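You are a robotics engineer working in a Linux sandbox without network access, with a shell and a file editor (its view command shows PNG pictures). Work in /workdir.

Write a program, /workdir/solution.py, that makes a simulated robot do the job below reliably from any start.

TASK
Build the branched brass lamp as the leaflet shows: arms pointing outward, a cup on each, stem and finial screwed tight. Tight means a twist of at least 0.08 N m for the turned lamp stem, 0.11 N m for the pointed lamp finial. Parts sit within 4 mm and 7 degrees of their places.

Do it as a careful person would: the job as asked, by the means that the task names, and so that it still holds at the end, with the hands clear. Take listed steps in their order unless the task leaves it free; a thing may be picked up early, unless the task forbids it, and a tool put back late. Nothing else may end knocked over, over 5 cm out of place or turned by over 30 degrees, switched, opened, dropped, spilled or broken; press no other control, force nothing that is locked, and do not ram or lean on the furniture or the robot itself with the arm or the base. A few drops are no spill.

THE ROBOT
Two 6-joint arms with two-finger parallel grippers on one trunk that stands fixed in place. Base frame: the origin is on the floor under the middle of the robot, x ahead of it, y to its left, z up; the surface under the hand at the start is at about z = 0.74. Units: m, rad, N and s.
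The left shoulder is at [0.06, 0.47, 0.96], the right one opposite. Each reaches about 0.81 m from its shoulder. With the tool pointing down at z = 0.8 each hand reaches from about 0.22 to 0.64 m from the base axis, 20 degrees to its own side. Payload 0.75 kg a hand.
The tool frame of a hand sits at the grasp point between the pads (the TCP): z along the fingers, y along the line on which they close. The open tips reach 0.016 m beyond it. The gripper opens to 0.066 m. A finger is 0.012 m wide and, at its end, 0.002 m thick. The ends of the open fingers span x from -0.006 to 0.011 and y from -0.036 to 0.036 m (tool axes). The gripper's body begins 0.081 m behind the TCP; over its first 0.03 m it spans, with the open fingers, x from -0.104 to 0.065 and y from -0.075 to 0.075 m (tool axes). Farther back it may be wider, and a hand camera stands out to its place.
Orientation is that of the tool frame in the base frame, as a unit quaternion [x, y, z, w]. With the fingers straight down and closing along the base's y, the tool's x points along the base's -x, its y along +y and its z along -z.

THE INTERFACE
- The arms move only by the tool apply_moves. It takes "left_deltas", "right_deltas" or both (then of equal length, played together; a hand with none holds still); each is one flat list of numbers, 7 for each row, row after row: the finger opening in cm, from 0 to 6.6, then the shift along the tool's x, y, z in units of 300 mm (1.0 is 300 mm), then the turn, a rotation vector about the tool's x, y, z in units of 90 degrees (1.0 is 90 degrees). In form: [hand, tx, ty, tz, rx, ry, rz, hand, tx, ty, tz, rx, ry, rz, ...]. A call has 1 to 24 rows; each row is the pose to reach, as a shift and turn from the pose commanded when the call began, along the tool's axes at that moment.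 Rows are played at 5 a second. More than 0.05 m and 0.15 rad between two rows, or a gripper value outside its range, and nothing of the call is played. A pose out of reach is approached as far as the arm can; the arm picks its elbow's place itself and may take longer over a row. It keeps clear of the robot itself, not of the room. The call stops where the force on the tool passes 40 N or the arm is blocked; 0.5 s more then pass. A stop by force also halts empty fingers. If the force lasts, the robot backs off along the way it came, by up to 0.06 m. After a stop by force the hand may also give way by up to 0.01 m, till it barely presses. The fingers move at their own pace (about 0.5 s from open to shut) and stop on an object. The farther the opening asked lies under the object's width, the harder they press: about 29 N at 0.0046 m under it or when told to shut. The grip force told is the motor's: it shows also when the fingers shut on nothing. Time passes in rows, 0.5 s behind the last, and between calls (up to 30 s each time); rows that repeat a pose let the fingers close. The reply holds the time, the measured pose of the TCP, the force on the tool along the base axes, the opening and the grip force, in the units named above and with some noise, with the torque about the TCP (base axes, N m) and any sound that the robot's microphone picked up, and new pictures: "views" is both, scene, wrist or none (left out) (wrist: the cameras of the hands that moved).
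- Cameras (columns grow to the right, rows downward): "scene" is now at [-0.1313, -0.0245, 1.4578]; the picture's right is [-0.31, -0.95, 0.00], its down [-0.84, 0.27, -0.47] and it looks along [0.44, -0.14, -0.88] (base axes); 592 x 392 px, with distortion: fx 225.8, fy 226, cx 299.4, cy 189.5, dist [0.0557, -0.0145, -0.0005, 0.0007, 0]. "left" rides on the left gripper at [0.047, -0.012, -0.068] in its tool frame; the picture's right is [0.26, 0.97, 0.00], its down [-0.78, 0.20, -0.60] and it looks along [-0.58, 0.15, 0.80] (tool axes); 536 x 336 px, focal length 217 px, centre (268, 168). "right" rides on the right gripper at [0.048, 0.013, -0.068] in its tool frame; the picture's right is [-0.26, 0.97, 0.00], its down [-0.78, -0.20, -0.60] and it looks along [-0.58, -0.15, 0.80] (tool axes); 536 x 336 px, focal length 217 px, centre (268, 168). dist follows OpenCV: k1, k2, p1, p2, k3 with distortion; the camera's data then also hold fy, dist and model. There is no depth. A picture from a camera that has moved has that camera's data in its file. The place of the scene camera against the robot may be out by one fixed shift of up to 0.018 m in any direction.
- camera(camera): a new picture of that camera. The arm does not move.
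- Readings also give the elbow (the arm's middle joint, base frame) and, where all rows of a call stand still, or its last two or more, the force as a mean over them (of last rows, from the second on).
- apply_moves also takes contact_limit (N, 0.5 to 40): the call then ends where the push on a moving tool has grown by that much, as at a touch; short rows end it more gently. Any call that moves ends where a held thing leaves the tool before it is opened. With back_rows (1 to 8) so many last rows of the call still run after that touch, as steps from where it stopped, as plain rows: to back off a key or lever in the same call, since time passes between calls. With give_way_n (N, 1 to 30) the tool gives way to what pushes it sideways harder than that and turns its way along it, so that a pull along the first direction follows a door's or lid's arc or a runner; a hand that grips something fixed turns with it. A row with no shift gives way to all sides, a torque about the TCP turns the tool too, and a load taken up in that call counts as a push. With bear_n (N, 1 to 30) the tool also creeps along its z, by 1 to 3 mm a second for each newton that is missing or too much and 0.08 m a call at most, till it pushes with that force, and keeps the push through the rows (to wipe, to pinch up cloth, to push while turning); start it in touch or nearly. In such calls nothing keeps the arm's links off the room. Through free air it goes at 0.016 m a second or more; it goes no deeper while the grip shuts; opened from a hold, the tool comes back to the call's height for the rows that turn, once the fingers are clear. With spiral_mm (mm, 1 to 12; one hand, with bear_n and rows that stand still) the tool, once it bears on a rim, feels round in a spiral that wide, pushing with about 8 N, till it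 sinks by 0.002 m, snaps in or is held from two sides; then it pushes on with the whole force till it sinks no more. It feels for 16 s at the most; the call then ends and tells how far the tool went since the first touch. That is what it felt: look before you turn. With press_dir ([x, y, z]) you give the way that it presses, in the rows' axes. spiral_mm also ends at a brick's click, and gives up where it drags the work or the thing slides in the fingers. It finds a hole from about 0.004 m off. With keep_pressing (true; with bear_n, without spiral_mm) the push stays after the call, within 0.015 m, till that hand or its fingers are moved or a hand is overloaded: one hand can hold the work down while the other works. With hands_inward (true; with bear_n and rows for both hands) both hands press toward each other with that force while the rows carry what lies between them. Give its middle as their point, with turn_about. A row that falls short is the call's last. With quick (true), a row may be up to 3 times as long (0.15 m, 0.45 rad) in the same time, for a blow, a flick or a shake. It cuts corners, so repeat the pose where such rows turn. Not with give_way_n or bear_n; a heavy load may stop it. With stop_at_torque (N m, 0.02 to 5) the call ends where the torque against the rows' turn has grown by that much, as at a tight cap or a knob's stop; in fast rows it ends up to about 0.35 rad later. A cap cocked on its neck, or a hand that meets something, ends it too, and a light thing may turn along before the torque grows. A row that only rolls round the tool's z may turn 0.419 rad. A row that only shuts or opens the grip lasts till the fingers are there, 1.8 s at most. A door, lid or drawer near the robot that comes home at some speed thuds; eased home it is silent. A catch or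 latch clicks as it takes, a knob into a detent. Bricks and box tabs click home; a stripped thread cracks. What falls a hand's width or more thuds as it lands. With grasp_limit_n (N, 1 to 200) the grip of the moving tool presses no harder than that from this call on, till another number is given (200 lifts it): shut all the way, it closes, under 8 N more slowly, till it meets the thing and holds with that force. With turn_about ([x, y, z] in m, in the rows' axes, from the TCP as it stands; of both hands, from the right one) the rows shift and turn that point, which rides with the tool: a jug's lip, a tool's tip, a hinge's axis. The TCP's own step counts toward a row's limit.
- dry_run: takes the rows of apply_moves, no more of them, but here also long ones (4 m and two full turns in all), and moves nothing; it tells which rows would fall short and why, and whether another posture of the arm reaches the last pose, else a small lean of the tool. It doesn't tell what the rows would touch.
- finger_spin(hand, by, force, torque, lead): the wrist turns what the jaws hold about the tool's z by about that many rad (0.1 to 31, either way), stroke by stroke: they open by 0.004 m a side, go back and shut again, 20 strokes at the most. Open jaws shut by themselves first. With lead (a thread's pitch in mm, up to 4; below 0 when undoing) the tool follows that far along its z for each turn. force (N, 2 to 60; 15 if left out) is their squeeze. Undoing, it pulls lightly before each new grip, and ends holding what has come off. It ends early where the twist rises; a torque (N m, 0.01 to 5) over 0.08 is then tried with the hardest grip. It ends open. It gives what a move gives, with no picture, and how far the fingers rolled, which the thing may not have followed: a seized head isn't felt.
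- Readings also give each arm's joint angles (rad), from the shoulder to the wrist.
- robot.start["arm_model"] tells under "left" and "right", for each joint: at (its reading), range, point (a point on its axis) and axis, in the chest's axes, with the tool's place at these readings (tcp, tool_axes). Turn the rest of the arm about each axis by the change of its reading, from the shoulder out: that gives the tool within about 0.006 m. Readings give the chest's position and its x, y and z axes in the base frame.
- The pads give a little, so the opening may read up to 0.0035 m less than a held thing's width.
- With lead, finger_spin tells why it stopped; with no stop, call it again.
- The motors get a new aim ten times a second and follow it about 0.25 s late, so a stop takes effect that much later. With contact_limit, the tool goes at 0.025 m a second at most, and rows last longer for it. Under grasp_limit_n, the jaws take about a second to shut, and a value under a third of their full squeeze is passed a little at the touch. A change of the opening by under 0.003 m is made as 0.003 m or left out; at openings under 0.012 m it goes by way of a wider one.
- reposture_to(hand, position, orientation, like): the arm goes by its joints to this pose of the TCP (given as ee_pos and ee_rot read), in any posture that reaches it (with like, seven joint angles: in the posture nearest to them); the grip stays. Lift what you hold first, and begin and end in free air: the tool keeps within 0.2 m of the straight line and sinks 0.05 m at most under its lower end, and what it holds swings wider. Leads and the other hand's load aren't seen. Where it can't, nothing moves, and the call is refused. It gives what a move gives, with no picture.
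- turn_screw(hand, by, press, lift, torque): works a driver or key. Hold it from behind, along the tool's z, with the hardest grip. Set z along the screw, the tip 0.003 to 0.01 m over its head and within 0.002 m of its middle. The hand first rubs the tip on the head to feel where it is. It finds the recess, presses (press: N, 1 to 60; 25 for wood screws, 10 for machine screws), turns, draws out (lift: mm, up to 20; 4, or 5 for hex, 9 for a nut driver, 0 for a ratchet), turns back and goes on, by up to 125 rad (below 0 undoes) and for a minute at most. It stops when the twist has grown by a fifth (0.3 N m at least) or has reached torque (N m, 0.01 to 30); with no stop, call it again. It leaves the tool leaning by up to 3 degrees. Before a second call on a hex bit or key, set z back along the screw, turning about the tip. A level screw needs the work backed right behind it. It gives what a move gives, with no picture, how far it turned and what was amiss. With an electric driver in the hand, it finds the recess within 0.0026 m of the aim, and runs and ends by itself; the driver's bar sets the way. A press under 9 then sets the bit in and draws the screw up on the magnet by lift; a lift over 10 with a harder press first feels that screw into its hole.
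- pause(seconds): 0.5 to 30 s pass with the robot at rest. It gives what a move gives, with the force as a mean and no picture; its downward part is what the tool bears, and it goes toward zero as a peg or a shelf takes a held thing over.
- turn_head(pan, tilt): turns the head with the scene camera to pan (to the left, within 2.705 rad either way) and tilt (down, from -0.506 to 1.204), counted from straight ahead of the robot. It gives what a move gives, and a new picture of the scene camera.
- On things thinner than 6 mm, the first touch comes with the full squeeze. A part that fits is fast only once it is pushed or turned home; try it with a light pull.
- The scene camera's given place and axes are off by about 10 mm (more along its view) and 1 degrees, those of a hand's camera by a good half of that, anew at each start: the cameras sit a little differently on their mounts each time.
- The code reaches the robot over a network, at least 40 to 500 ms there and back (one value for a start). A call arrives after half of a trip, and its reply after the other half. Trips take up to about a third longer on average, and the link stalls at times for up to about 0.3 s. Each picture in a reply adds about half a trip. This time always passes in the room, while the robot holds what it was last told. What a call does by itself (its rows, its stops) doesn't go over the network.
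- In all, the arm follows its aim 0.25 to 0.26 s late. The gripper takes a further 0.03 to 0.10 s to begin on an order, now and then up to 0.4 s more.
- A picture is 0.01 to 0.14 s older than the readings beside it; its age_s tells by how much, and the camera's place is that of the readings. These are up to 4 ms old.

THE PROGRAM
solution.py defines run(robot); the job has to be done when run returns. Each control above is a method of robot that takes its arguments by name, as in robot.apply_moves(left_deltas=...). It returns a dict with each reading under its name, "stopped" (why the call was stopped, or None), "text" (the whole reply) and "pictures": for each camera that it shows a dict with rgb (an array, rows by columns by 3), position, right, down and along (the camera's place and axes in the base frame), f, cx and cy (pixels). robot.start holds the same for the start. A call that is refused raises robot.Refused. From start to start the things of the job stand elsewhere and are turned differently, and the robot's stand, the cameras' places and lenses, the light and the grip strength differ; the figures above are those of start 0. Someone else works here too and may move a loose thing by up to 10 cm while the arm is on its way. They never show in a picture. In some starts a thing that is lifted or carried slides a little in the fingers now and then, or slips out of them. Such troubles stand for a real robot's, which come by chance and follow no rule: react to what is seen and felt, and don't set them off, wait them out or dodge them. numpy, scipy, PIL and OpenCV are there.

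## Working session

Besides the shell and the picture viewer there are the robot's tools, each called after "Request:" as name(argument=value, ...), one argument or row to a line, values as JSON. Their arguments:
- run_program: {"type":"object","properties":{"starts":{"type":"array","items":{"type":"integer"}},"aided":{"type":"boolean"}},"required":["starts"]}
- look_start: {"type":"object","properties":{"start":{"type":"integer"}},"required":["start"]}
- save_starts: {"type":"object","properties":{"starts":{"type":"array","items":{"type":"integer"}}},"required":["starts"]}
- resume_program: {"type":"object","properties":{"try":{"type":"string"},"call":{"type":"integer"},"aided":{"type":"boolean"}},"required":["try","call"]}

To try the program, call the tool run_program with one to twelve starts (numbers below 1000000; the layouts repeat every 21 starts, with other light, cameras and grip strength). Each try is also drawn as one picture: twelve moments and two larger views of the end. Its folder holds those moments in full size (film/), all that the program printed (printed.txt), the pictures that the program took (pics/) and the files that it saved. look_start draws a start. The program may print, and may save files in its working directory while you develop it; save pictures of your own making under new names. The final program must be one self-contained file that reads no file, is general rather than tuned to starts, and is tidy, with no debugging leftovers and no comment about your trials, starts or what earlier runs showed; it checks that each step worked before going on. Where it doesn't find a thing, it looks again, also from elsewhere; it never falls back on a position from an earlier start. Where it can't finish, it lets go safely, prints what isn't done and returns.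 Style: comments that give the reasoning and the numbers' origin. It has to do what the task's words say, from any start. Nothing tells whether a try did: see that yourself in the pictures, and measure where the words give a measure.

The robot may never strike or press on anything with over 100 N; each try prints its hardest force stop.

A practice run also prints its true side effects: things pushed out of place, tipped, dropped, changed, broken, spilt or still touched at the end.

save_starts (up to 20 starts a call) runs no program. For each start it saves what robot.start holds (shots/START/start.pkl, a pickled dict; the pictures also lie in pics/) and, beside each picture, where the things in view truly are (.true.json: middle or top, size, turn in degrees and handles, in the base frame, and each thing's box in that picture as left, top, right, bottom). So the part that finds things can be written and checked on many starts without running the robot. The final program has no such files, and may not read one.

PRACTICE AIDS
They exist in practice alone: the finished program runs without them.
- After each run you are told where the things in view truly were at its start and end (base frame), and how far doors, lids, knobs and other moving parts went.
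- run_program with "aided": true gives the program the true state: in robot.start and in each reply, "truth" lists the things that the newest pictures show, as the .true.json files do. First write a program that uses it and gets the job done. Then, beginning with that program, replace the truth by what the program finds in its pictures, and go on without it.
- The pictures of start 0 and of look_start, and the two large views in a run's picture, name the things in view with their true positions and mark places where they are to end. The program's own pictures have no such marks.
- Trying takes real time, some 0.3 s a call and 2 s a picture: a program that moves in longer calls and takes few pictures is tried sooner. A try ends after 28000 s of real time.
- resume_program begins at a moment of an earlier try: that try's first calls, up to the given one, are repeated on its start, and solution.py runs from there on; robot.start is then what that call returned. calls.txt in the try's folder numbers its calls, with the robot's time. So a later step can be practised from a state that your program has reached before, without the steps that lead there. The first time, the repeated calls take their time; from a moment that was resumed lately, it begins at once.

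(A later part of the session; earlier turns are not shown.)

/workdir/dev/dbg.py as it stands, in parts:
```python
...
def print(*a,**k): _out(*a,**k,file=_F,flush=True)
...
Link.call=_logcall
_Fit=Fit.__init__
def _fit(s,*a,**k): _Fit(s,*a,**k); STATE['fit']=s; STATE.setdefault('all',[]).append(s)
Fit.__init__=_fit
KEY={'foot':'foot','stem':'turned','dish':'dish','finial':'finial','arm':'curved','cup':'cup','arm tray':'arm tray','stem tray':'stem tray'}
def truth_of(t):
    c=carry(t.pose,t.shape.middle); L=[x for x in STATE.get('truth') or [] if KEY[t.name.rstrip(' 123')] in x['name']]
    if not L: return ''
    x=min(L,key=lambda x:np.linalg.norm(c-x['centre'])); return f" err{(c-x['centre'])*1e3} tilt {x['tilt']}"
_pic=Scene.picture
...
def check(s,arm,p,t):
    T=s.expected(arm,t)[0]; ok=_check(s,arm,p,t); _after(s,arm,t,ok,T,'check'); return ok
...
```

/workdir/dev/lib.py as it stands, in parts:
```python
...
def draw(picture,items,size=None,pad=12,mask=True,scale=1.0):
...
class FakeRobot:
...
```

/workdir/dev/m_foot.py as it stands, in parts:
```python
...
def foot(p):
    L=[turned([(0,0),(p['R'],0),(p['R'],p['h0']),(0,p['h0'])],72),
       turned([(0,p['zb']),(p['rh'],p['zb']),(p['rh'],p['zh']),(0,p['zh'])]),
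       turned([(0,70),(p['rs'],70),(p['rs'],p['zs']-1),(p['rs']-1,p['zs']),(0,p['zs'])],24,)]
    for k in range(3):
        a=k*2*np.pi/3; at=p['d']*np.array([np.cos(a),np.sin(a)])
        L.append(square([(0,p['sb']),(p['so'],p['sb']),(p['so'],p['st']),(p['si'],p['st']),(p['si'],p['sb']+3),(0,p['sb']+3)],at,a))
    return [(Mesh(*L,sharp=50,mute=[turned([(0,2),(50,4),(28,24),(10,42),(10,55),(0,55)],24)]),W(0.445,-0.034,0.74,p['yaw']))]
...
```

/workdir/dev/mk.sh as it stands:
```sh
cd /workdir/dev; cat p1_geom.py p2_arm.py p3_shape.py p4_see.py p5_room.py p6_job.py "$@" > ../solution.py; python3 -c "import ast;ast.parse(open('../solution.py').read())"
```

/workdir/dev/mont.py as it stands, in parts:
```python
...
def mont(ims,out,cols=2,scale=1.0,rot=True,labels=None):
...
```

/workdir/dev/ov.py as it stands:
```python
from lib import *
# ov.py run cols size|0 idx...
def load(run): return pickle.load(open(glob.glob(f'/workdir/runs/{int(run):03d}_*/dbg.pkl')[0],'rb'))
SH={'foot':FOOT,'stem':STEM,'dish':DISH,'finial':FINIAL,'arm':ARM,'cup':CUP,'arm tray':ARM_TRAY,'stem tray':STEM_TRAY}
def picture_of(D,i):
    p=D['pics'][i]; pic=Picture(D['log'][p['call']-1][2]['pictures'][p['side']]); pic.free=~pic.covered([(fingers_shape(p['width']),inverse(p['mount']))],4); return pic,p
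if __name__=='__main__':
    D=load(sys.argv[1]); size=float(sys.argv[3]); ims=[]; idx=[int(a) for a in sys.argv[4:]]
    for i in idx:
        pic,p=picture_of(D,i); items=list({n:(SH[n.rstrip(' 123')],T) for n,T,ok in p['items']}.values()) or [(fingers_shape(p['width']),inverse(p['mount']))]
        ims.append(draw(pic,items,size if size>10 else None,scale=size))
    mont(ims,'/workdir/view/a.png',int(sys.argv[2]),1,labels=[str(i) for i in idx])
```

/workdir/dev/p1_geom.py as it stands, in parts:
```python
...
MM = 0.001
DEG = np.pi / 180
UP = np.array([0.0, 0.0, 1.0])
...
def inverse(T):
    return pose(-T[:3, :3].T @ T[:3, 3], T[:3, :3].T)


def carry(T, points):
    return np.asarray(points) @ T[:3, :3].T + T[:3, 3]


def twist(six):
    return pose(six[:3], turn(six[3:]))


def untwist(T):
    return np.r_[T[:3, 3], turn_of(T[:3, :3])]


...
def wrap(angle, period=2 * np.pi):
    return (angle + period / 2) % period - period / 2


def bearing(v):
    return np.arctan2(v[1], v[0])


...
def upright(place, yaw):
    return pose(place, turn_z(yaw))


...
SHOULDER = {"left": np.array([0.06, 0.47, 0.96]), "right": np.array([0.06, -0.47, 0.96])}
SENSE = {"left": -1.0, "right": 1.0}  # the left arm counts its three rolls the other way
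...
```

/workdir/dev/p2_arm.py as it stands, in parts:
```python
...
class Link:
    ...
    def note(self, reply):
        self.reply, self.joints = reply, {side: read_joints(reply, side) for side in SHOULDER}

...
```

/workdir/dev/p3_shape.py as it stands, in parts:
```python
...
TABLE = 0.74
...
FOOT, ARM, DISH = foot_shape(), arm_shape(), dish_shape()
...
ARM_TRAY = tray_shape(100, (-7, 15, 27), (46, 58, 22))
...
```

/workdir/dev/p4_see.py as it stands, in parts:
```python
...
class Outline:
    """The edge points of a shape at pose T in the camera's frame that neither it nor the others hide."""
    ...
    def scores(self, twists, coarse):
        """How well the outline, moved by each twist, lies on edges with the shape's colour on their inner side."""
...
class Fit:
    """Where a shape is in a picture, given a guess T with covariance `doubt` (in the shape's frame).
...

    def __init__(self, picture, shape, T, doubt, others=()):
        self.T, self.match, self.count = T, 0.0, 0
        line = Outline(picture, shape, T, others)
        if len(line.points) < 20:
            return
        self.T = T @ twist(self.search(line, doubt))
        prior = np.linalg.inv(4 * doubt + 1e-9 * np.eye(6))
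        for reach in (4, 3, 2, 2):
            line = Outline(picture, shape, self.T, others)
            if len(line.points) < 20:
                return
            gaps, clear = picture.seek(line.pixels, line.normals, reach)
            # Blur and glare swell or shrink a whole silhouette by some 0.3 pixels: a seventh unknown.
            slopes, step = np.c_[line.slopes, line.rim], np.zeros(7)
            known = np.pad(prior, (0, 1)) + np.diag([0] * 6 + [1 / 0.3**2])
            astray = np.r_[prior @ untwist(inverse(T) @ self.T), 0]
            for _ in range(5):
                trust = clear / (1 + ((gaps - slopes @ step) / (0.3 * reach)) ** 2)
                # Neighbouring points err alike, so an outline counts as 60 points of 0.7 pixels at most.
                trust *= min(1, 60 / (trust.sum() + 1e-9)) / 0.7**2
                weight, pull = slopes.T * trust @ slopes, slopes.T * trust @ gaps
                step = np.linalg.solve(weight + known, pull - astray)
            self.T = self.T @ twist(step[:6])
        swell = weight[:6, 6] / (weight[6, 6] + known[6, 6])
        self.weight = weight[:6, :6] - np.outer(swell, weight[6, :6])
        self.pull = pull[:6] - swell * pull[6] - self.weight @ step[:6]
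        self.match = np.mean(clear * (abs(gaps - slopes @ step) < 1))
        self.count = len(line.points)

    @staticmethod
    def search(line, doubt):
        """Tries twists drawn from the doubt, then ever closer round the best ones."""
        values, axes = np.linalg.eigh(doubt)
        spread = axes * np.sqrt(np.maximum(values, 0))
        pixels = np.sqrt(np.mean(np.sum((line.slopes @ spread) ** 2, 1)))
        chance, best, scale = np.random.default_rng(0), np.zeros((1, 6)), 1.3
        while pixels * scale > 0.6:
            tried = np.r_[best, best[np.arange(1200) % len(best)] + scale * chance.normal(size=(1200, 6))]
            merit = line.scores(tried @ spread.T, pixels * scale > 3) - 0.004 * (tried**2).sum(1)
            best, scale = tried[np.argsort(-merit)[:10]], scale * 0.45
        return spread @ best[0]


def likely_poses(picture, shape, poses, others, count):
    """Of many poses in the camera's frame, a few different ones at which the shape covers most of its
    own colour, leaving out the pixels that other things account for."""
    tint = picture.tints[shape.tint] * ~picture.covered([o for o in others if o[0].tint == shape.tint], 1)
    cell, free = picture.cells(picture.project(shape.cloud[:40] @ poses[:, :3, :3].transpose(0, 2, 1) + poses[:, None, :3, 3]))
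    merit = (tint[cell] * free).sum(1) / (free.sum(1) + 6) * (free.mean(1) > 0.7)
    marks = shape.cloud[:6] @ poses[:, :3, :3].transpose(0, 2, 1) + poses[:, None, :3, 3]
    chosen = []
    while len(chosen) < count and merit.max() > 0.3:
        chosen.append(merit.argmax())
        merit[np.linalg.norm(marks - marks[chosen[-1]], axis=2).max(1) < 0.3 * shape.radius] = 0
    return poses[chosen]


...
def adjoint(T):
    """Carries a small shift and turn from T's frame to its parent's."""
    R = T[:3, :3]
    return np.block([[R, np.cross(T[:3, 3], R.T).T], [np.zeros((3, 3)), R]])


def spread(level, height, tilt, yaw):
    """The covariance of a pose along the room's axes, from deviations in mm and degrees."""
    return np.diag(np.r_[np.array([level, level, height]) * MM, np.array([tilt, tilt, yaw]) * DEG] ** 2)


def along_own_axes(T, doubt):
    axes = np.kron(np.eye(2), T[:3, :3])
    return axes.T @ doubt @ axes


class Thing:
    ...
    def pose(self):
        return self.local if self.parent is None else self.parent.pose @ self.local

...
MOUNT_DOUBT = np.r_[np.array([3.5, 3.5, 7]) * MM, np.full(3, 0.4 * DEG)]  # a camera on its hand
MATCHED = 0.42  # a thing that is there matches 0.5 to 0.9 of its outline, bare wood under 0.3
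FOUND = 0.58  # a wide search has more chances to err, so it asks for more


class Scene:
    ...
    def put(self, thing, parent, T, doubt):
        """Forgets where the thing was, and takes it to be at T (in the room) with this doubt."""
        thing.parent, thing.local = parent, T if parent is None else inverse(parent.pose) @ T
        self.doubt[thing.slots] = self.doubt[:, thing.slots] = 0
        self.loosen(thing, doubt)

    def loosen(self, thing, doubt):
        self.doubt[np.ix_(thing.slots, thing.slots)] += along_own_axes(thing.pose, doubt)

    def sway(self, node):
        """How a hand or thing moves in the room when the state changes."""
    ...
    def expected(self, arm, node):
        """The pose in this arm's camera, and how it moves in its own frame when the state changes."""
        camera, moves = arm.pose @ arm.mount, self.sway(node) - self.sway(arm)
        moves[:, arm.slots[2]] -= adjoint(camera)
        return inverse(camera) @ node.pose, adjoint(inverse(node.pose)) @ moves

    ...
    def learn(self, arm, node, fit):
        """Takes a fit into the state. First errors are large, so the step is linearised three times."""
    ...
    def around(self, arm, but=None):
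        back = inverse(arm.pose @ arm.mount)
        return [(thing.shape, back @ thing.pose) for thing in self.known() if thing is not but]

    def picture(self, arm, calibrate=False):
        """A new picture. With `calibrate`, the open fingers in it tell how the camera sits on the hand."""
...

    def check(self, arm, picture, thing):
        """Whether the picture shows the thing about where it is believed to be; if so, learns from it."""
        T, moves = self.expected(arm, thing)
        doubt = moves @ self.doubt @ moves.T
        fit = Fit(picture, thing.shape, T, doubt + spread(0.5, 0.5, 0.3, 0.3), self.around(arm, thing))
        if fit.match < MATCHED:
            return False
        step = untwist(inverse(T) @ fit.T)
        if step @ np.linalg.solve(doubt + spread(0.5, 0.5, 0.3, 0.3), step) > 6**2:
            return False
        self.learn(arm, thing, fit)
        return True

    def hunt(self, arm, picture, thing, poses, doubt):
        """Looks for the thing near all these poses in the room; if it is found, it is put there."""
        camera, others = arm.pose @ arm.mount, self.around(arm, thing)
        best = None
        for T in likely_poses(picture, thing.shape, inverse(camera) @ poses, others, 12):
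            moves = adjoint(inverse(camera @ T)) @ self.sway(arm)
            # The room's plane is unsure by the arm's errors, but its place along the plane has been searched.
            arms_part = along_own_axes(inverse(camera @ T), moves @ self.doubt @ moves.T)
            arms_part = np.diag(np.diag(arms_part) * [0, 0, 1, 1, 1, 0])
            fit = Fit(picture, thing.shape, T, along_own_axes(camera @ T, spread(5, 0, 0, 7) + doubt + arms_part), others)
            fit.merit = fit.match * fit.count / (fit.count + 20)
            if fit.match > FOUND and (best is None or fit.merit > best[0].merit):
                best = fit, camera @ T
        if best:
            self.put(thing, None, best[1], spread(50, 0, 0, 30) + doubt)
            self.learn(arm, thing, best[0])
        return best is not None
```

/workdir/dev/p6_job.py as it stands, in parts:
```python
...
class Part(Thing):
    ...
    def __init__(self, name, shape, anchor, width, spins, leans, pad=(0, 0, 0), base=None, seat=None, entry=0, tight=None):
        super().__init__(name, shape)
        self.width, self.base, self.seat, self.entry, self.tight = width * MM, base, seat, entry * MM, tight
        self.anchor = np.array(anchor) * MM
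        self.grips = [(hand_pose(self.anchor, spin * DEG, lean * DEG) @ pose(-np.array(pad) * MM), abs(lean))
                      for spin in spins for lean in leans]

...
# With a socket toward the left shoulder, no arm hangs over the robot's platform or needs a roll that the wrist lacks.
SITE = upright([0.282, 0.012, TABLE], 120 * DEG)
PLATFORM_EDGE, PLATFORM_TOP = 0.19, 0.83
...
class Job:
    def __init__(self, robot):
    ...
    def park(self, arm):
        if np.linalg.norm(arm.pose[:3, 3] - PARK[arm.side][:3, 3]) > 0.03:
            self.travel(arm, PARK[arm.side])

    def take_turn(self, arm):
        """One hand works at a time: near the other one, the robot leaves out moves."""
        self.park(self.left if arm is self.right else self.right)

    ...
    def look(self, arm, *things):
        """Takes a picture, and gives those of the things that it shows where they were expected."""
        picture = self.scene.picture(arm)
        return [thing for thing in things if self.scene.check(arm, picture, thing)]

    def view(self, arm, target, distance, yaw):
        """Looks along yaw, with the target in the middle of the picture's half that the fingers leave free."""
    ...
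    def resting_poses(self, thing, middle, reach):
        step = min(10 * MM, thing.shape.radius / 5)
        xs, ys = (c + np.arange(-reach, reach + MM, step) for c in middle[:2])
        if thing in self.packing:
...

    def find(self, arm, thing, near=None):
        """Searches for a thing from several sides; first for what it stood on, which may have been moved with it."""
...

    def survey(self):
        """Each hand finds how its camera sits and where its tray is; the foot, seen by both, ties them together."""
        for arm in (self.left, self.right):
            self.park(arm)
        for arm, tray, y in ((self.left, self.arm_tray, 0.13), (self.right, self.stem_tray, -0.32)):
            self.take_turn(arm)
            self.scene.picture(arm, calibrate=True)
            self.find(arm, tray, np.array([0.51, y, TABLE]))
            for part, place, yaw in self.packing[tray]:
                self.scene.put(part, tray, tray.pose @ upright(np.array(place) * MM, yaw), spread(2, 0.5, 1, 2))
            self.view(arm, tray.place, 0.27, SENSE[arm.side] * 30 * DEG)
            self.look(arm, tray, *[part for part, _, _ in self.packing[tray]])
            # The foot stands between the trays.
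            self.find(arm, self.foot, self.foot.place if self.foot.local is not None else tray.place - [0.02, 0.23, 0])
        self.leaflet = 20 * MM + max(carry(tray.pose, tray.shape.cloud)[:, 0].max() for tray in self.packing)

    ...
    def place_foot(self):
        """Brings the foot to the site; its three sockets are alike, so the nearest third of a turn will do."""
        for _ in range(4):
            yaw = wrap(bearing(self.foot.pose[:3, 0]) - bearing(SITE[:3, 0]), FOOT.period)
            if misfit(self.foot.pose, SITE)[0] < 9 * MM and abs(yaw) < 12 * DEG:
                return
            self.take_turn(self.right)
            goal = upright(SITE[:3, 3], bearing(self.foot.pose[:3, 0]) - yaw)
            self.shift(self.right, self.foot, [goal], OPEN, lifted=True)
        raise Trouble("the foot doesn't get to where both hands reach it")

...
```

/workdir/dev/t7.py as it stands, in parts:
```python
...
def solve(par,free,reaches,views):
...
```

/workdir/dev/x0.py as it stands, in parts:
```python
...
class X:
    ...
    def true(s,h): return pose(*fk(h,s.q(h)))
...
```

```bash
cd /workdir; grep -v "^#" runs/027_start0/dbg.txt | sed 's/  */ /g; s/\[ /[/g; s/ \]/]/g' | grep "foot\|==\| stem [oN]" | head -64 | cut -c1-140
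```

```text
== #0 survey cpu0
== #3 find arm tray cpu0
== #7 find foot cpu1
 hunt foot ok m0.87 n291 d err[-14.5 -8.6 0.6] tilt 0
== #11 find stem tray cpu2
 check stem ok m0.90 n82 d[-1.6 -1.8 0.2 1.3 1.2 -0.] err[4.5 7.2 -0.] tilt 0
== #15 find foot cpu3
 check foot ok m0.88 n263 d[13.9 11.2 2.9 0.5 -0.2 1.2] err[-1.5 1.5 0.7] tilt 0
== #17 shift foot cpu3
 check foot ok m0.85 n383 d[-7. 0.5 1.4 0.5 2.4 0.3] err[-0.8 2.1 0.8] tilt 0
 check foot ok m0.82 n543 d[0.8 0.1 0. 0.2 0.3 0.] err[0.6 2.8 0.7] tilt 0
== #32 find foot cpu4
 check foot ok m0.67 n264 d[0.2 0.6 3.9 0.7 0. 0.] err[0.6 2.6 0.6] tilt 0
== #35 pick stem cpu4
 check stem ok m0.88 n156 d[-3.8 -6.5 -1.3 -0.2 -1.4 -0.2] err[2.7 5.3 0.1] tilt 0
 check stem ok m0.85 n305 d[-1.1 -1.6 -0.4 -0.3 1.1 0.] err[3.3 4.9 0.] tilt 0
 check stem ok m0.82 n214 d[0.1 -0.1 -0.1 -0.2 -0.1 0.] err[3. 5.2 -0.4] tilt 1
== #45 insert stem cpu4
 check stem ok m0.85 n209 d[-0. -0.1 0.1 -0. -0.1 0.] err[-0.4 2.7 1.9] tilt 3
 check foot ok m0.55 n303 d[-1. 3.3 1. 0.6 0.3 -1.] err[0.1 2.8 0.7] tilt 0
 check stem ok m0.78 n205 d[0.1 0. -0.1 -0. -0. 0.] err[0.6 1.9 0.9] tilt 0 SEAT[3. -1.6 24.7][0.3 -0.]
 check foot ok m0.55 n249 d[-0.3 0.7 0.5 0.3 0.2 0.] err[0.2 2.6 0.7] tilt 0
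 check stem ok m0.79 n205 d[-0.1 -0. 0.1 -0. -0. -0.] err[0.7 1.9 0.7] tilt 0 SEAT[1.2 -0.1 14.5][-0.1 -0.2]
 check foot ok m0.51 n246 d[0.1 0.2 0.4 0. -0.1 -0.] err[0.2 2.6 0.7] tilt 0
 check stem ok m0.80 n205 d[0. 0. -0.1 -0. 0.1 0.] err[0.5 2.2 -0.2] tilt 0 SEAT[-0.2 -0.4 13.6][0.2 0.3]
 check foot ok m0.51 n250 d[0. 0.1 -0.6 -0. 0. 0.2] err[0.1 2.6 0.7] tilt 0
== #56 lower stem cpu5
 check stem ok m0.80 n207 d[-0. -0. 0. -0. 0. 0.] err[-0.1 1.3 0.1] tilt 0 SEAT[0.2 -1.3 10.9][0.3 0.4]
 check foot ok m0.56 n246 d[-0.1 0.1 -0. 0.1 0.1 0.8] err[0.1 2.6 0.7] tilt 0
 check stem ok m0.81 n205 d[0.1 0. -0. -0. -0. 0.] err[-0. 1.9 0.4] tilt 0 SEAT[0.3 -0.7 9.2][0.2 0.4]
 check foot ok m0.53 n248 d[-0.1 -0.1 -0.1 0. 0.1 0.3] err[0.1 2.5 0.7] tilt 0
 check stem ok m0.81 n208 d[0.5 0.4 0.1 0.8 -1. -0.] err[0.4 1.2 0.5] tilt 1 SEAT[-0. -0.6 5.4][-0. -0.5]
 check foot ok m0.52 n242 d[0.2 -0. 0. 0. 0.1 0.3] err[0.2 2.5 0.7] tilt 0
== #62 lower stem cpu5
 check stem ok m0.87 n207 d[-0.2 -0.2 -0. -0.5 0.4 0.] err[0.1 2.2 0.4] tilt 0 SEAT[-0.4 -0.1 4.2][0.1 -0.]
 check foot ok m0.55 n242 d[-0.3 0.2 0.2 0. 0. 0.4] err[0.2 2.5 0.7] tilt 0
 check stem ok m0.84 n211 d[-0.1 0. 0. -0. 0.1 -0.] err[0.3 2.3 0.2] tilt 0 SEAT[-0.2 -0. 4.][0.1 0.]
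 check foot ok m0.55 n245 d[-0. 0.2 0.1 0. -0. 0.3] err[0.2 2.6 0.7] tilt 0
== #68 inspect stem cpu6
 check foot ok m0.52 n258 d[0.3 0.1 -0.3 -0.1 -0.1 0.] err[0.2 2.6 0.7] tilt 0
 check stem ok m0.83 n204 d[-0.4 -0.1 0.9 0.2 -0.2 -0.] err[0.1 1.8 1.] tilt 0 SEAT[-0.5 -0.4 4.8][0. -0.2]
== #69 screw stem cpu6
 check stem ok m0.90 n301 d[-0.8 0.8 0.2 -0.1 1.6 -0.1] err[1.1 3.3 0.7] tilt 0 SEAT[-0.6 -0.6 4.5][0.3 0.]
 check foot ok m0.56 n341 d[-1.2 -0.8 0.7 -0.3 0.2 -2.7] err[0.7 4. 0.7] tilt 0
 check stem ok m0.89 n304 d[1. -0. -1.1 0. 0.1 0.] err[1.7 3.8 0.] tilt 0 SEAT[0.2 -0.1 2.8][0.3 -0.]
 check stem ok m0.89 n298 d[0.1 -0. 0.2 0. -0. 0.] err[1.7 3.8 0.1] tilt 0 SEAT[0.2 -0.1 2.8][0.3 -0.1]
 check foot ok m0.53 n348 d[-0. -0.2 0.3 0.1 0.2 -1.] err[1.1 3.9 0.7] tilt 0
 check stem ok m0.89 n306 d[0.1 0.1 -1.1 -0. 0. 0.] err[1.9 3.7 -0.1] tilt 0 SEAT[0.2 0.1 1.7][0.2 0.]
 check stem ok m0.90 n301 d[-0.2 0.3 0.1 0. 0. 0.] err[1.8 3.7 -0.1] tilt 0 SEAT[0.2 0.1 1.7][0.2 0.]
 check foot ok m0.51 n344 d[-0.5 -0.5 0. 0.7 -1.1 -1.3] err[-1.4 1.8 0.7] tilt 0
 check stem ok m0.88 n312 d[2. 0.1 -1.3 -0. 0.2 0.] err[1.4 2.7 -0.8] tilt 0 SEAT[1.5 1. 0.][0.7 0.4]
 check stem ok m0.88 n299 d[0.2 -0. 0.1 0. -0.2 0.] err[1.4 2.7 -0.8] tilt 0 SEAT[1.5 1. 0.][0.7 0.3]
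 check foot ok m0.52 n321 d[0.4 0.6 -0.7 0.5 -0.8 -0.5] err[-2.6 1.2 0.7] tilt 0
 check stem ok m0.89 n300 d[0.6 -0.1 -0.8 -0.1 0.1 0.] err[0.7 2.2 -0.6] tilt 0 SEAT[2. 1.2 -0.8][1. 0.6]
== #109 pick arm 1 cpu7
== #120 insert arm 1 cpu7
 check foot ok m0.56 n157 d[5.5 -4. 2.8 -0.3 -1.1 2.2] err[-0.1 -0.4 0.8] tilt 0
 check stem ok m0.96 n27 d[-0.2 -2.2 1.9 0.9 0.3 0.3] err[1.6 1.1 0.9] tilt 0 SEAT[2.3 0.9 0.4][1.1 0.6]
 check foot ok m0.84 n105 d[1.3 -0.9 0.5 -0.6 -0.1 -0.] err[-1.9 0.3 1.] tilt 0
 check stem ok m0.96 n26 d[-0.3 -1.3 -0.6 0.8 -0.2 -0.] err[4.6 -1.6 0.6] tilt 0 SEAT[2.2 0.8 0.1][1.1 0.6]
 check foot ok m0.84 n110 d[0.2 0. 0.5 -0.3 0.2 -0.3] err[1.2 -2. 1.] tilt 0
 check stem ok m0.93 n28 d[-0.6 -0.3 -0.5 0.3 -0.2 -0.] err[5. -2. 0.4] tilt 0 SEAT[2.1 0.7 -0.1][1.1 0.5]
 check foot ok m0.84 n109 d[-0.2 0.2 0.3 -0.3 0.2 -0.1] err[1.6 -2.3 1.] tilt 0
 check stem ok m0.93 n28 d[-0.4 -0.1 -0.2 0.2 -0.1 0.] err[5.2 -2.2 0.4] tilt 0 SEAT[2.1 0.7 -0.1][1.1 0.5]
```

```bash
cd /workdir; sed 's/  */ /g; s/\[ /[/g; s/ \]/]/g' runs/027_start2/dbg.txt | awk '/shift/{on=1} on' | head -24 | cut -c1-150; cd dev; python3 ov.py 27 3 1 >/dev/null 2>&1; true
```

```text
== #22 shift arm tray cpu4
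#24 pic10 l t45 at[537.4 296.4 815.2] w66.0 F[-7.7, 1.5, 1.4] 
 check arm tray NO m0.38 n469 d[-4. 12.8 -5.7 3.5 0.1 0.4]
== #24 find arm tray cpu5
#26 pic11 l t48 at[413.2 238.6 1018.8] w66.0 F[-0.2, -0.4, -4.0] 
 check arm tray NO m0.64 n589 d[-2.4 -3.1 10.5 -1.3 -0.2 0.7]
 hunt arm tray NO m0.45 n514 d
#28 pic12 l t52 at[423.2 285.1 1051.] w66.0 F[2.3, -0.8, -3.2] 
 check arm tray NO m0.74 n558 d[-2.8 -11.6 12.9 -2.5 -1.4 -1.1]
 hunt arm tray ok m0.65 n551 d err[-24.5 -24.6 0.7] tilt 0
#30 pic13 l t56 at[525.6 286.9 817.4] w66.0 F[-8.1, 2.5, 1.6] 
 check arm tray NO m0.31 n457 d[3.3 15.3 -1.7 2.3 1.7 4.1]
== #30 find arm tray cpu7
#32 pic14 l t59 at[400.4 236.7 1021.4] w66.0 F[1.4, 0.4, -4.2] 
 check arm tray NO m0.70 n587 d[3.4 9.2 9.4 -0.1 -0.8 1.2]
 hunt arm tray NO m0.50 n441 d
#34 pic15 l t63 at[409.5 282.2 1050.7] w66.0 F[1.6, -1.1, -2.1] 
 check arm tray ok m0.76 n548 d[6.2 -2.4 8.6 -2.9 -1.2 -0.5] err[-25.7 -21.6 1.3] tilt 0
#36 pic16 l t66 at[524.4 292.6 817.1] w66.0 F[-5.5, 2.5, 1.6] 
 check arm tray NO m0.39 n479 d[1.6 13.8 -3.7 3.1 0.6 1.2]
== #36 find arm tray cpu8
#38 pic17 l t70 at[396.7 237.1 1023.4] w66.0 F[2.2, -0.6, -2.0] 
 check arm tray ok m0.72 n565 d[2.3 8.1 7.3 0.6 -0. 1.5] err[-25.2 -16.9 2.4] tilt 0
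#40 pic18 l t73 at[522.6 297. 818.1] w66.0 F[-6.5, 2.8, 2.6] 
```

```bash
cd /workdir; sed 's/  */ /g; s/\[ /[/g; s/ \]/]/g' runs/027_start2/dbg.txt | grep -v "cup \|arm [123]" | head -26 | cut -c1-140; cd dev; sed -i 's|def load(run): .*|def load(run):\n    r,_,s=str(run).partition(":"); return pickle.load(open(glob.glob(f"/workdir/runs/{int(r):03d}_start{s or chr(42)}/dbg.pkl")[0],"rb"))|' ov.py; python3 ov.py 27:2 3 1 1 2 3 4 10 11
```

```text
== #0 survey cpu0
#3 pic0 l t6 at[319.4 381.6 1020.2] w66.0 F[4.6, -2.2, 2.2] mount[-4.1 -1.5 2.9] 1.00
== #3 find arm tray cpu0
#5 pic1 l t9 at[394.2 173.7 1017.2] w66.0 F[-4.6, 5.4, -3.0] 
 hunt arm tray ok m0.62 n554 d err[-25.3 23.5 0.5] tilt 0
#7 pic2 l t13 at[459.3 287.9 920.6] w66.0 F[0.6, -0.7, 2.6] 
 check arm tray ok m0.43 n552 d[9. -18.4 -0.1 -0.3 1.2 -0.2] err[-2.9 9.6 0.5] tilt 0
== #7 find foot cpu1
#9 pic3 l t17 at[430.2 33.8 959.8] w66.0 F[-5.7, 7.4, -1.4] 
 hunt foot NO m0.54 n285 d
#11 pic4 l t20 at[460.8 88.8 987.9] w66.0 F[8.4, -9.0, -0.4] 
 hunt foot NO m0.54 n255 d
#13 pic5 l t23 at[327.5 31. 1025.4] w66.0 F[0.6, -0.4, -4.5] 
 hunt foot ok m0.81 n194 d err[8. 32.6 0.7] tilt 0
#15 pic6 r t28 at[319.6 -381. 1014.8] w66.0 F[-3.6, -1.4, -2.5] mount[-6.2 2.2 -8.5] 1.00
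== #15 find stem tray cpu3
#17 pic7 r t30 at[391.7 -336.1 999.1] w66.0 F[-4.3, -2.1, -0.9] 
 hunt stem tray ok m0.85 n320 d err[6.6 -5.5 -2.] tilt 0
#19 pic8 r t34 at[481.7 -288. 906.8] w66.0 F[-5.8, -2.9, -0.9] 
 check stem tray ok m0.66 n311 d[-1.7 3.1 -1.7 -0.1 0. 0.1] err[1.3 -1.6 -2.] tilt 0
 check stem ok m0.81 n82 d[-2.7 -0.1 0.3 0.6 -0.5 -0.] err[-1.9 -3.6 -0.1] tilt 0
 check finial ok m0.81 n33 d[-2.9 -0.4 -0.7 0.9 -0.1 -0.] err[-2.9 -3.2 -0.2] tilt 0
 check dish ok m0.84 n204 d[5. 1. 2.9 -0.3 0.3 -0.3] err[-5.5 -2. 0.8] tilt 0
== #19 find foot cpu4
#21 pic9 r t38 at[421. -9.3 947.1] w66.0 F[-7.9, -9.7, -2.1] 
 check foot ok m0.84 n280 d[-29.6 15. 1.3 -0.9 -0.5 -4.5] err[-13.4 7.1 0.8] tilt 0
```

View /workdir/view/a.png

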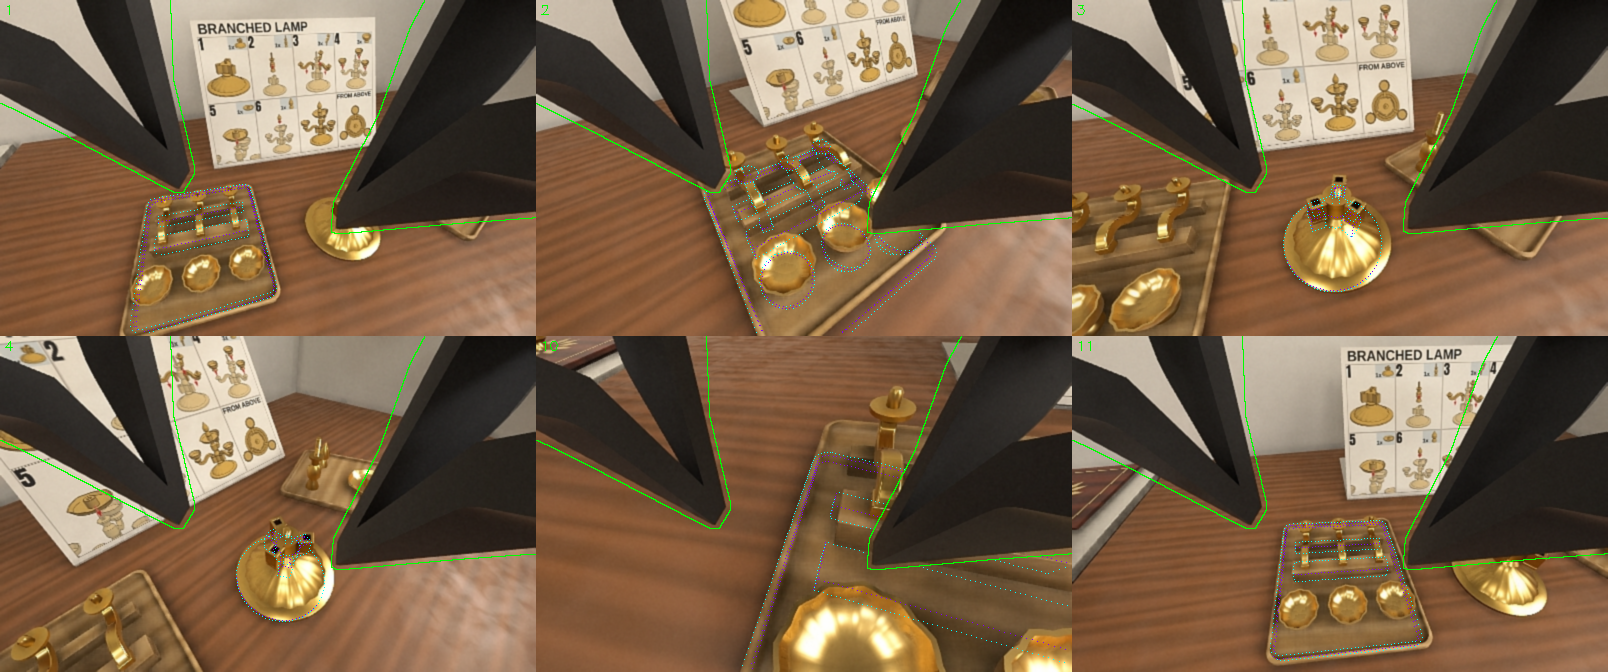

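```bash
cd /workdir/dev; python3 - <<'E'
import glob,json,collections
S=collections.defaultdict(set); F=[]
for f in glob.glob('/workdir/shots/*/pics/*.true.json'):
    d=json.load(open(f)); d=d if isinstance(d,list) else d.get('things',d)
    for t in d:
        if 'lamp' in t['name']: S[t['name']].add(tuple(t['size']))
        if 'foot' in t['name']: F.append(tuple(t.get('centre',t.get('middle'))[:2]))
print({k:v for k,v in S.items() if 'leaflet' not in k}); print(sorted(set(F)))
E
cat > t3.py <<'E'
from ov import *
import copy
D=load('27:2'); ims=[]
for i in (1,2,11):
    pic,p=picture_of(D,i); T=[T for n,T,ok in p['items'] if n=='arm tray'][0]
    res=[]; rng=np.random.default_rng(1)
    for k in range(40):
        U=T@twist(rng.normal(size=6)*[.012,.012,.012,.03,.03,.03]*(k>0))
        f=Fit(pic,ARM_TRAY,U,spread(5,5,1,1.5)); o=Outline(pic,ARM_TRAY,f.T,[])
        res.append((f.match,o.scores(np.zeros((1,6)),False)[0],o.scores(np.zeros((1,6)),True)[0],f.T))
    res.sort(key=lambda r:-r[1])
    for r in res[:3]+res[8:30:7]: print(i,np.round(r[:3],2),untwist(inverse(T)@r[3])*np.repeat([1e3,1/DEG],3))
    o=Outline(pic,ARM_TRAY,T,[]); print('  logged',o.scores(np.zeros((1,6)),False),o.scores(np.zeros((1,6)),True))
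    ims.append(draw(pic,[(ARM_TRAY,res[0][3])],500))
    ims.append(cv2.resize(cv2.cvtColor((pic.tints['wood']*255).astype(np.uint8),cv2.COLOR_GRAY2BGR),None,fx=1,fy=1))
mont(ims[::2]+ims[1::2],'/workdir/view/a.png',3,1)
E
python3 t3.py
```

```text
{'brass lamp foot': {(0.128, 0.128, 0.087)}, 'curved lamp arm': {(0.083, 0.026, 0.049)}, 'small lamp cup': {(0.049, 0.049, 0.03)}, 'five-spout lamp dish': {(0.086, 0.086, 0.022)}, 'turned lamp stem': {(0.025, 0.025, 0.1)}, 'pointed lamp finial': {(0.023, 0.023, 0.054)}, 'lamp stem tray': {(0.17, 0.22, 0.016)}, 'lamp arm tray': {(0.2, 0.22, 0.027)}}
[(0.444, -0.23), (0.445, -0.034), (0.447, -0.146), (0.449, -0.22), (0.455, -0.148), (0.462, -0.018), (0.468, -0.182), (0.471, -0.176), (0.498, -0.126), (0.5, -0.031), (0.501, -0.017), (0.504, -0.013), (0.505, -0.17), (0.507, -0.033), (0.511, -0.047), (0.525, -0.008), (0.528, -0.045), (0.531, -0.155), (0.533, -0.144), (0.536, -0.046)]
1 [0.74 0.86 1.03] [-11.41   1.59  18.37  -3.61   1.33  -1.9 ]
1 [0.74 0.85 1.04] [-11.26   1.41  18.1   -3.06   1.2   -1.81]
1 [0.74 0.85 1.03] [-11.36   1.44  18.31  -3.26   1.28  -1.84]
1 [0.74 0.81 1.03] [-10.96  -0.76  17.96  -1.07   0.99  -0.38]
1 [0.68 0.79 0.96] [-3.65  1.11  6.06 -0.02 -0.86  0.08]
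1 [0.7  0.76 0.97] [-4.25  1.23  6.76 -0.67 -0.12  0.01]
1 [0.66 0.71 0.97] [-4.22 -2.99  7.12  0.06 -0.47  0.25]
  logged [0.69] [0.92]
2 [0.74 0.79 1.  ] [10.03 -0.22 31.74 -2.39  0.5   0.26]
2 [0.74 0.78 0.99] [10.   -0.2  31.89 -2.34  0.44  0.3 ]
2 [0.59 0.68 0.97] [10.54  0.58 32.83  2.08 -1.19  0.36]
2 [0.53 0.59 0.79] [13.08 -0.04  9.35  0.3  -1.83  0.09]
2 [0.5  0.55 0.78] [12.89 -0.09  4.08  0.04  0.42  0.19]
2 [0.51 0.52 0.7 ] [ 10.35  -0.36 -15.84  -1.23  -1.78   0.33]
2 [0.44 0.47 0.64] [-0.87 -0.07  1.16  0.05  0.3   0.09]
  logged [0.46] [0.66]
11 [0.76 0.89 1.1 ] [-4.89  2.49  7.92 -1.65  0.1  -1.08]
11 [0.73 0.89 1.09] [-5.02  2.61  7.94 -2.34  0.39 -1.23]
11 [0.76 0.89 1.1 ] [-4.88  2.52  7.96 -1.7   0.07 -1.08]
11 [0.73 0.87 1.08] [-5.08  2.62  7.94 -2.11  0.52 -1.18]
11 [0.72 0.86 1.07] [-5.35  2.46  8.32 -1.88  0.83 -1.1 ]
11 [0.68 0.85 1.07] [-2.1   3.45  3.24 -2.06  1.77 -1.09]
11 [0.73 0.84 1.05] [-5.28  2.6   8.05 -1.75  0.84 -1.06]
  logged [0.76] [1.]
```

View /workdir/view/a.png

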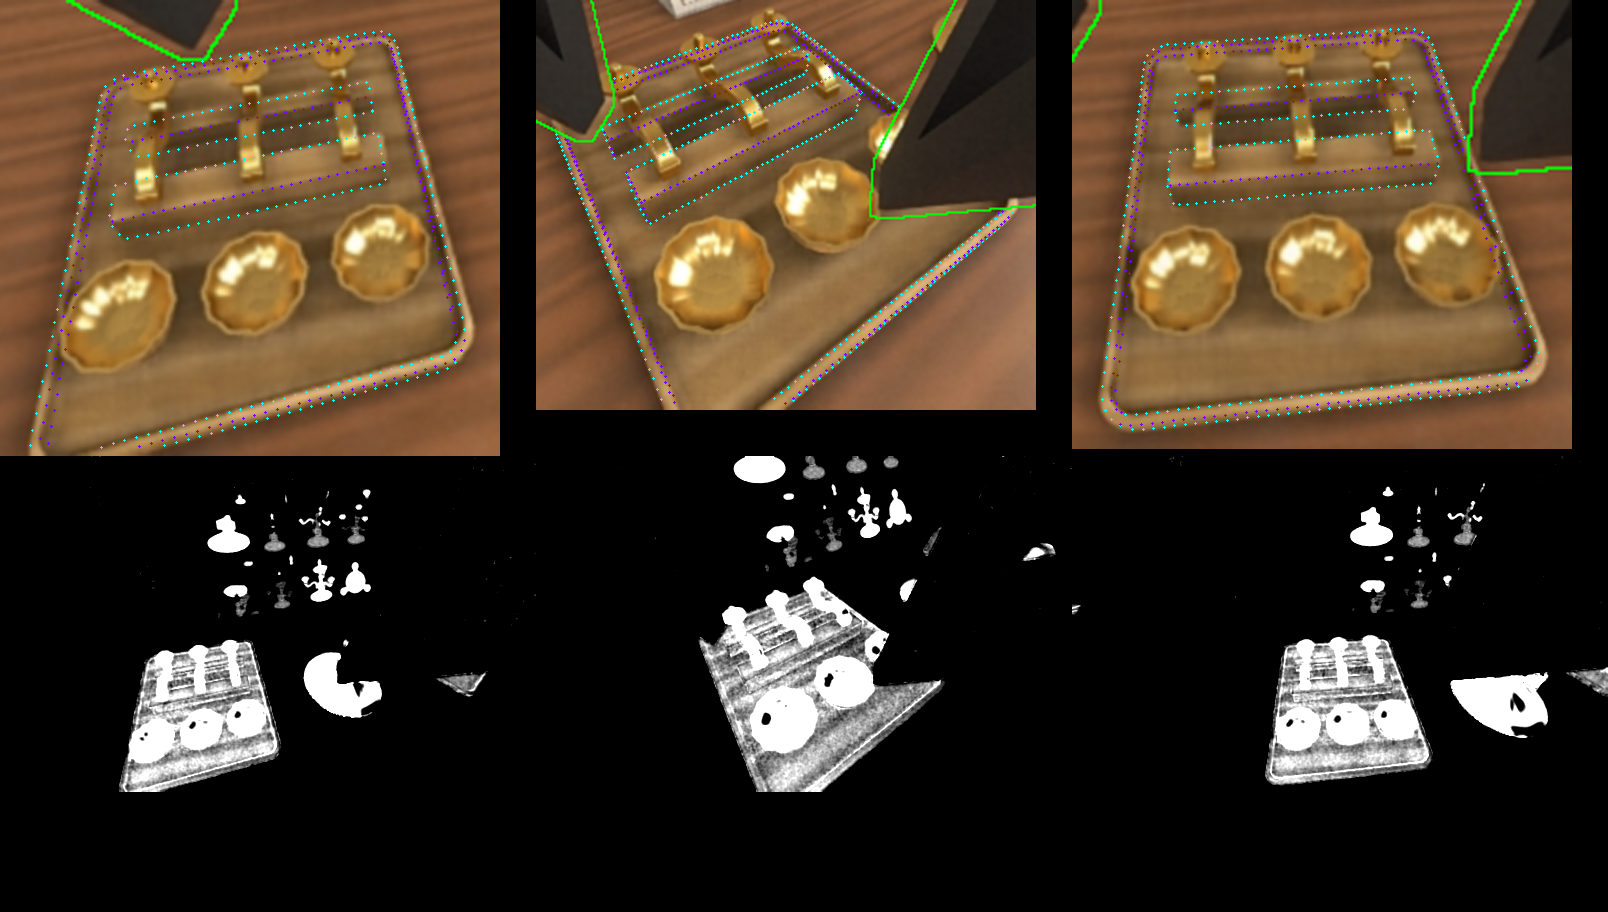

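```bash
cd /workdir/dev; python3 - <<'E'
s=open('p4_see.py').read()
s=s.replace('''                # Neighbouring points err alike, so an outline counts as 60 points of 0.7 pixels at most.
                trust *= min(1, 60 / (trust.sum() + 1e-9)) / 0.7**2
''','''                # Neighbouring points err alike, so an outline counts as 60 points of 0.7 pixels at most.
                # A tray's wall has faint edges some 2 pixels apart, which are easily taken for each other.
                trust *= min(1, 60 / (trust.sum() + 1e-9)) / (2.5 if shape.tint == "wood" else 0.7) ** 2
''')
s=s.replace('''    def __init__(self, picture, shape, T, doubt, others=()):
        self.T, self.match, self.count = T, 0.0, 0
        line = Outline(picture, shape, T, others)
        if len(line.points) < 20:
            return
        self.T = T @ twist(self.search(line, doubt))
''','''    def __init__(self, picture, shape, T, doubt, others=(), seed=0):
        self.T, self.match, self.count = T, 0.0, 0
        line = Outline(picture, shape, T, others)
        if len(line.points) < 20:
            return
        self.T = T @ twist(self.search(line, doubt, seed))
''')
s=s.replace("def search(line, doubt):","def search(line, doubt, seed):").replace("chance, best, scale = np.random.default_rng(0), np.zeros((1, 6)), 1.3","chance, best, scale = np.random.default_rng(seed), np.zeros((1, 6)), 1.3")
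s=s.replace('''def likely_poses(''','''MATCHED = 0.45  # a thing that is there matches 0.6 to 0.95 of its outline, bare wood under 0.3
FOUND = 0.6  # a wide search has more chances to err, so it asks for more
SURE = 0.78  # no wrong pose matches as well as this


def best_fit(picture, shape, T, doubt, others):
    """A fit that isn't sure is tried again. The foot's disc matches at any turn, so its sockets are tried all round."""
    fit = Fit(picture, shape, T, doubt, others)
    for seed in (1, 2, 3):
        if fit.count and fit.match < SURE:
            fit = max(fit, Fit(picture, shape, T, doubt, others, seed), key=lambda fit: fit.match)
    if shape is FOOT and 0.3 < fit.match < SURE and fit.count > 120:
        other = max((Fit(picture, shape, fit.T @ upright([0, 0, 0], yaw * DEG), spread(1, 1, 0.5, 4), others)
                     for yaw in range(-55, 60, 10)), key=lambda fit: fit.match)
        if other.match > max(fit.match + 0.06, FOUND):
            return other
    return fit


def likely_poses(''')
s=s.replace('''MATCHED = 0.42  # a thing that is there matches 0.5 to 0.9 of its outline, bare wood under 0.3
FOUND = 0.58  # a wide search has more chances to err, so it asks for more
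''','')
a=s.index('    def check(self'); 
s=s[:a]+'''    def check(self, arm, picture, thing):
        """Whether the picture shows the thing about where it is believed to be; if so, learns from it."""
        T, moves = self.expected(arm, thing)
        doubt = moves @ self.doubt @ moves.T + spread(0.5, 0.5, 0.3, 0.3)
        fit = best_fit(picture, thing.shape, T, doubt, self.around(arm, thing))
        if fit.match < (FOUND if thing.shape is FOOT else MATCHED):
            return False
        step = untwist(inverse(T) @ fit.T)
        turned_by = spread(0, 0, 0, step[5] / DEG * (thing.shape is FOOT and abs(step[5]) > 5 * DEG))
        # The fit's own doubt counts too, since a picture says little about some directions.
        if step @ np.linalg.solve(doubt + turned_by + np.linalg.inv(fit.weight + np.linalg.inv(4 * doubt)), step) > 6**2:
            return False
        self.loosen(thing, turned_by)
        self.learn(arm, thing, fit)
        return True

    def hunt(self, arm, picture, thing, poses, doubt):
        """Looks for the thing near all these poses in the room; if it is found, it is put there."""
        camera, others = arm.pose @ arm.mount, self.around(arm, thing)
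        tried = []
        for T in likely_poses(picture, thing.shape, inverse(camera) @ poses, others, 12):
            # The arm's errors tilt the table and change its height, which slides the thing along the line of sight.
            U = camera @ T
            moves = adjoint(pose(-U[:3, 3])) @ self.sway(arm)
            unsure = np.diag(moves @ self.doubt @ moves.T + doubt)
            sight = np.r_[(U - camera)[:3, 3] / (U - camera)[2, 3], 0, 0, 0]
            wide = along_own_axes(U, spread(5, 0, 0, 7) + np.diag(unsure * [0, 0, 0, 1, 1, 0]) + np.outer(sight, sight) * unsure[2])
            fit = Fit(picture, thing.shape, T, wide, others)
            tried.append((fit.match * fit.count / (fit.count + 20), T, wide))
        fits = [(best_fit(picture, thing.shape, T, wide, others), T) for _, T, wide in sorted(tried, key=lambda t: -t[0])[:3]]
        fit, T = max(fits, key=lambda found: found[0].match * found[0].count / (found[0].count + 20), default=(None, None))
        if fit is None or fit.match < FOUND:
            return False
        self.put(thing, None, camera @ T @ upright([0, 0, 0], untwist(inverse(T) @ fit.T)[5]), spread(50, 0, 0, 30) + doubt)
        self.learn(arm, thing, fit)
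        return True
'''
open('p4_see.py','w').write(s)

s=open('p6_job.py').read()
a=s.index('    def survey(self'); b=s.index('        self.leaflet = 20')
s=s[:a]+'''    def calibrate(self, arm):
        """The fingers show how the camera sits; the foot, seen from three sides, shows the arm's errors."""
        self.take_turn(arm)
        self.scene.picture(arm, calibrate=True)
        self.find(arm, self.foot, self.foot.place if self.foot.local is not None else np.array([0.48, -0.1, TABLE]))
        outward = bearing(self.foot.place - SHOULDER[arm.side])
        for yaw, distance in ((outward - SENSE[arm.side] * 0.7, 0.27), (outward, 0.23)):
            self.view(arm, self.foot.place + 30 * MM * UP, distance, yaw)
            if not self.look(arm, self.foot):
                self.find(arm, self.foot)

    def survey(self):
        """The trays lie to either side of the foot, each on the side of the hand that unpacks it."""
        for arm in (self.left, self.right):
            self.park(arm)
        for arm, tray in ((self.right, self.stem_tray), (self.left, self.arm_tray)):
            self.calibrate(arm)
            self.find(arm, tray, self.foot.place + [0.02, -SENSE[arm.side] * 0.22, 0])
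            for part, place, yaw in self.packing[tray]:
                self.scene.put(part, tray, tray.pose @ upright(np.array(place) * MM, yaw), spread(2, 0.5, 1, 2))
            self.view(arm, tray.place, 0.27, SENSE[arm.side] * 30 * DEG)
            self.look(arm, tray, *[part for part, _, _ in self.packing[tray]])
'''+s[b:]
s=s.replace("SITE = upright([0.282, 0.012, TABLE], 120 * DEG)","SITE = upright([0.282, 0.012, TABLE], 130 * DEG)").replace("abs(yaw) < 12 * DEG","abs(yaw) < 20 * DEG")
open('p6_job.py','w').write(s)

s=open('dbg.py').read()
s=s.replace("_Fit=Fit.__init__\ndef _fit(s,*a,**k): _Fit(s,*a,**k); STATE['fit']=s; STATE.setdefault('all',[]).append(s)\n",
"_Fit=Fit.__init__\ndef _fit(s,*a,**k): _Fit(s,*a,**k); STATE['fit']=s; STATE.setdefault('all',[]).append(s)\n_best=best_fit\ndef best_fit(*a): STATE['fit']=_best(*a); return STATE['fit']\n")
s=s.replace('''return f" err{(c-x['centre'])*1e3} tilt {x['tilt']}"''','''return f" err{(c-x['centre'])*1e3} tilt {x['tilt']}"+(f" yaw{wrap(bearing(t.pose[:3,0])/DEG-x['yaw']-90,120):.0f}" if t.shape is FOOT else '')''')
open('dbg.py','w').write(s)
E
cat > rep.py <<'E'
# offline: feed logged pictures (given indices) with their readings into a fresh Scene
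from ov import *
def fresh(run):
    D=load(run); j=Job(FakeRobot(D['start']))
    def at(i,calibrate=False):
        p=D['pics'][i]; o=D['log'][p['call']-1][2]; j.link.note(o); arm=getattr(j,p['side']); arm.snap=lambda:o['pictures'][p['side']]
        j.truth=o.get('truth'); return arm,j.scene.picture(arm,calibrate)
    return D,j,at
def err(j,t,key):
    c=carry(t.pose,t.shape.middle); x=min([x for x in j.truth if key in x['name']],key=lambda x:np.linalg.norm(c-x['centre']))
    return (c-x['centre'])*1e3, round(wrap(bearing(t.pose[:3,0])/DEG-x['yaw']-90,120))
if __name__=='__main__':
    D,j,at=fresh('27:2'); at(0,True); t=time.time()
    arm,p=at(3); print(j.scene.hunt(arm,p,j.foot,j.resting_poses(j.foot,[.48,-.1],.22),spread(0,.3,.2,0)),err(j,j.foot,'foot'),time.time()-t)
    for i in (4,5): arm,p=at(i); print(j.scene.check(arm,p,j.foot),err(j,j.foot,'foot'))
    arm,p=at(1); T=j.arm_tray; print(j.scene.hunt(arm,p,T,j.resting_poses(T,[.5,.2],.22),spread(0,.3,.2,0)),err(j,T,'arm tray'),time.time()-t)
    for i in (2,11,10,13): arm,p=at(i); print(j.scene.check(arm,p,T),err(j,T,'arm tray'))
    print(arm.offset/DEG)
E
python3 rep.py
```

```text
True (array([10.61, 17.98,  0.5 ]), 6) 1.062894344329834
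True (array([18.7 , 17.03,  0.5 ]), 3)
True (array([12.9 ,  8.27,  0.49]), 1)
True (array([12.35,  7.45,  0.51]), 2) 2.8435041904449463
True (array([11.34,  7.28,  0.53]), 2)
True (array([11.3 ,  7.39,  0.53]), 2)
True (array([11.7 ,  7.53,  0.53]), 2)
True (array([11.48,  7.46,  0.52]), 2)
[ 0.16  0.41 -0.58 -2.19 -1.52 -4.67]
```

```bash
cd /workdir/dev; cat > sum.sh <<'E'
# sum.sh file from-pattern [to-pattern]: compact view
awk -v pat="$2" -v to="${3:-@@@}" 'on&&$0~to{exit} $0~pat{on=1} on' $1 | sed 's/  */ /g; s/\[ /[/g; s/ \]/]/g' | awk '/^#[0-9]+ pic/{f=$0; sub(/.*F\[/,"",f); sub(/\].*/,"",f); printf "\n%s %s F%s", $1,$2,f; first=1; next} /^ (check|hunt)/{ if(first||$0~/ NO /){sub(/^ check/,""); sub(/ n[0-9]+ d\[[^]]*\]/,""); if($0~/SEAT/) sub(/ err\[[^]]*\]/,""); printf " |%s",$0}; first=0; next} {printf "\n%s",$0}' | cut -c1-150
E
sh mk.sh dbg.py
```

```text
(no output)
```

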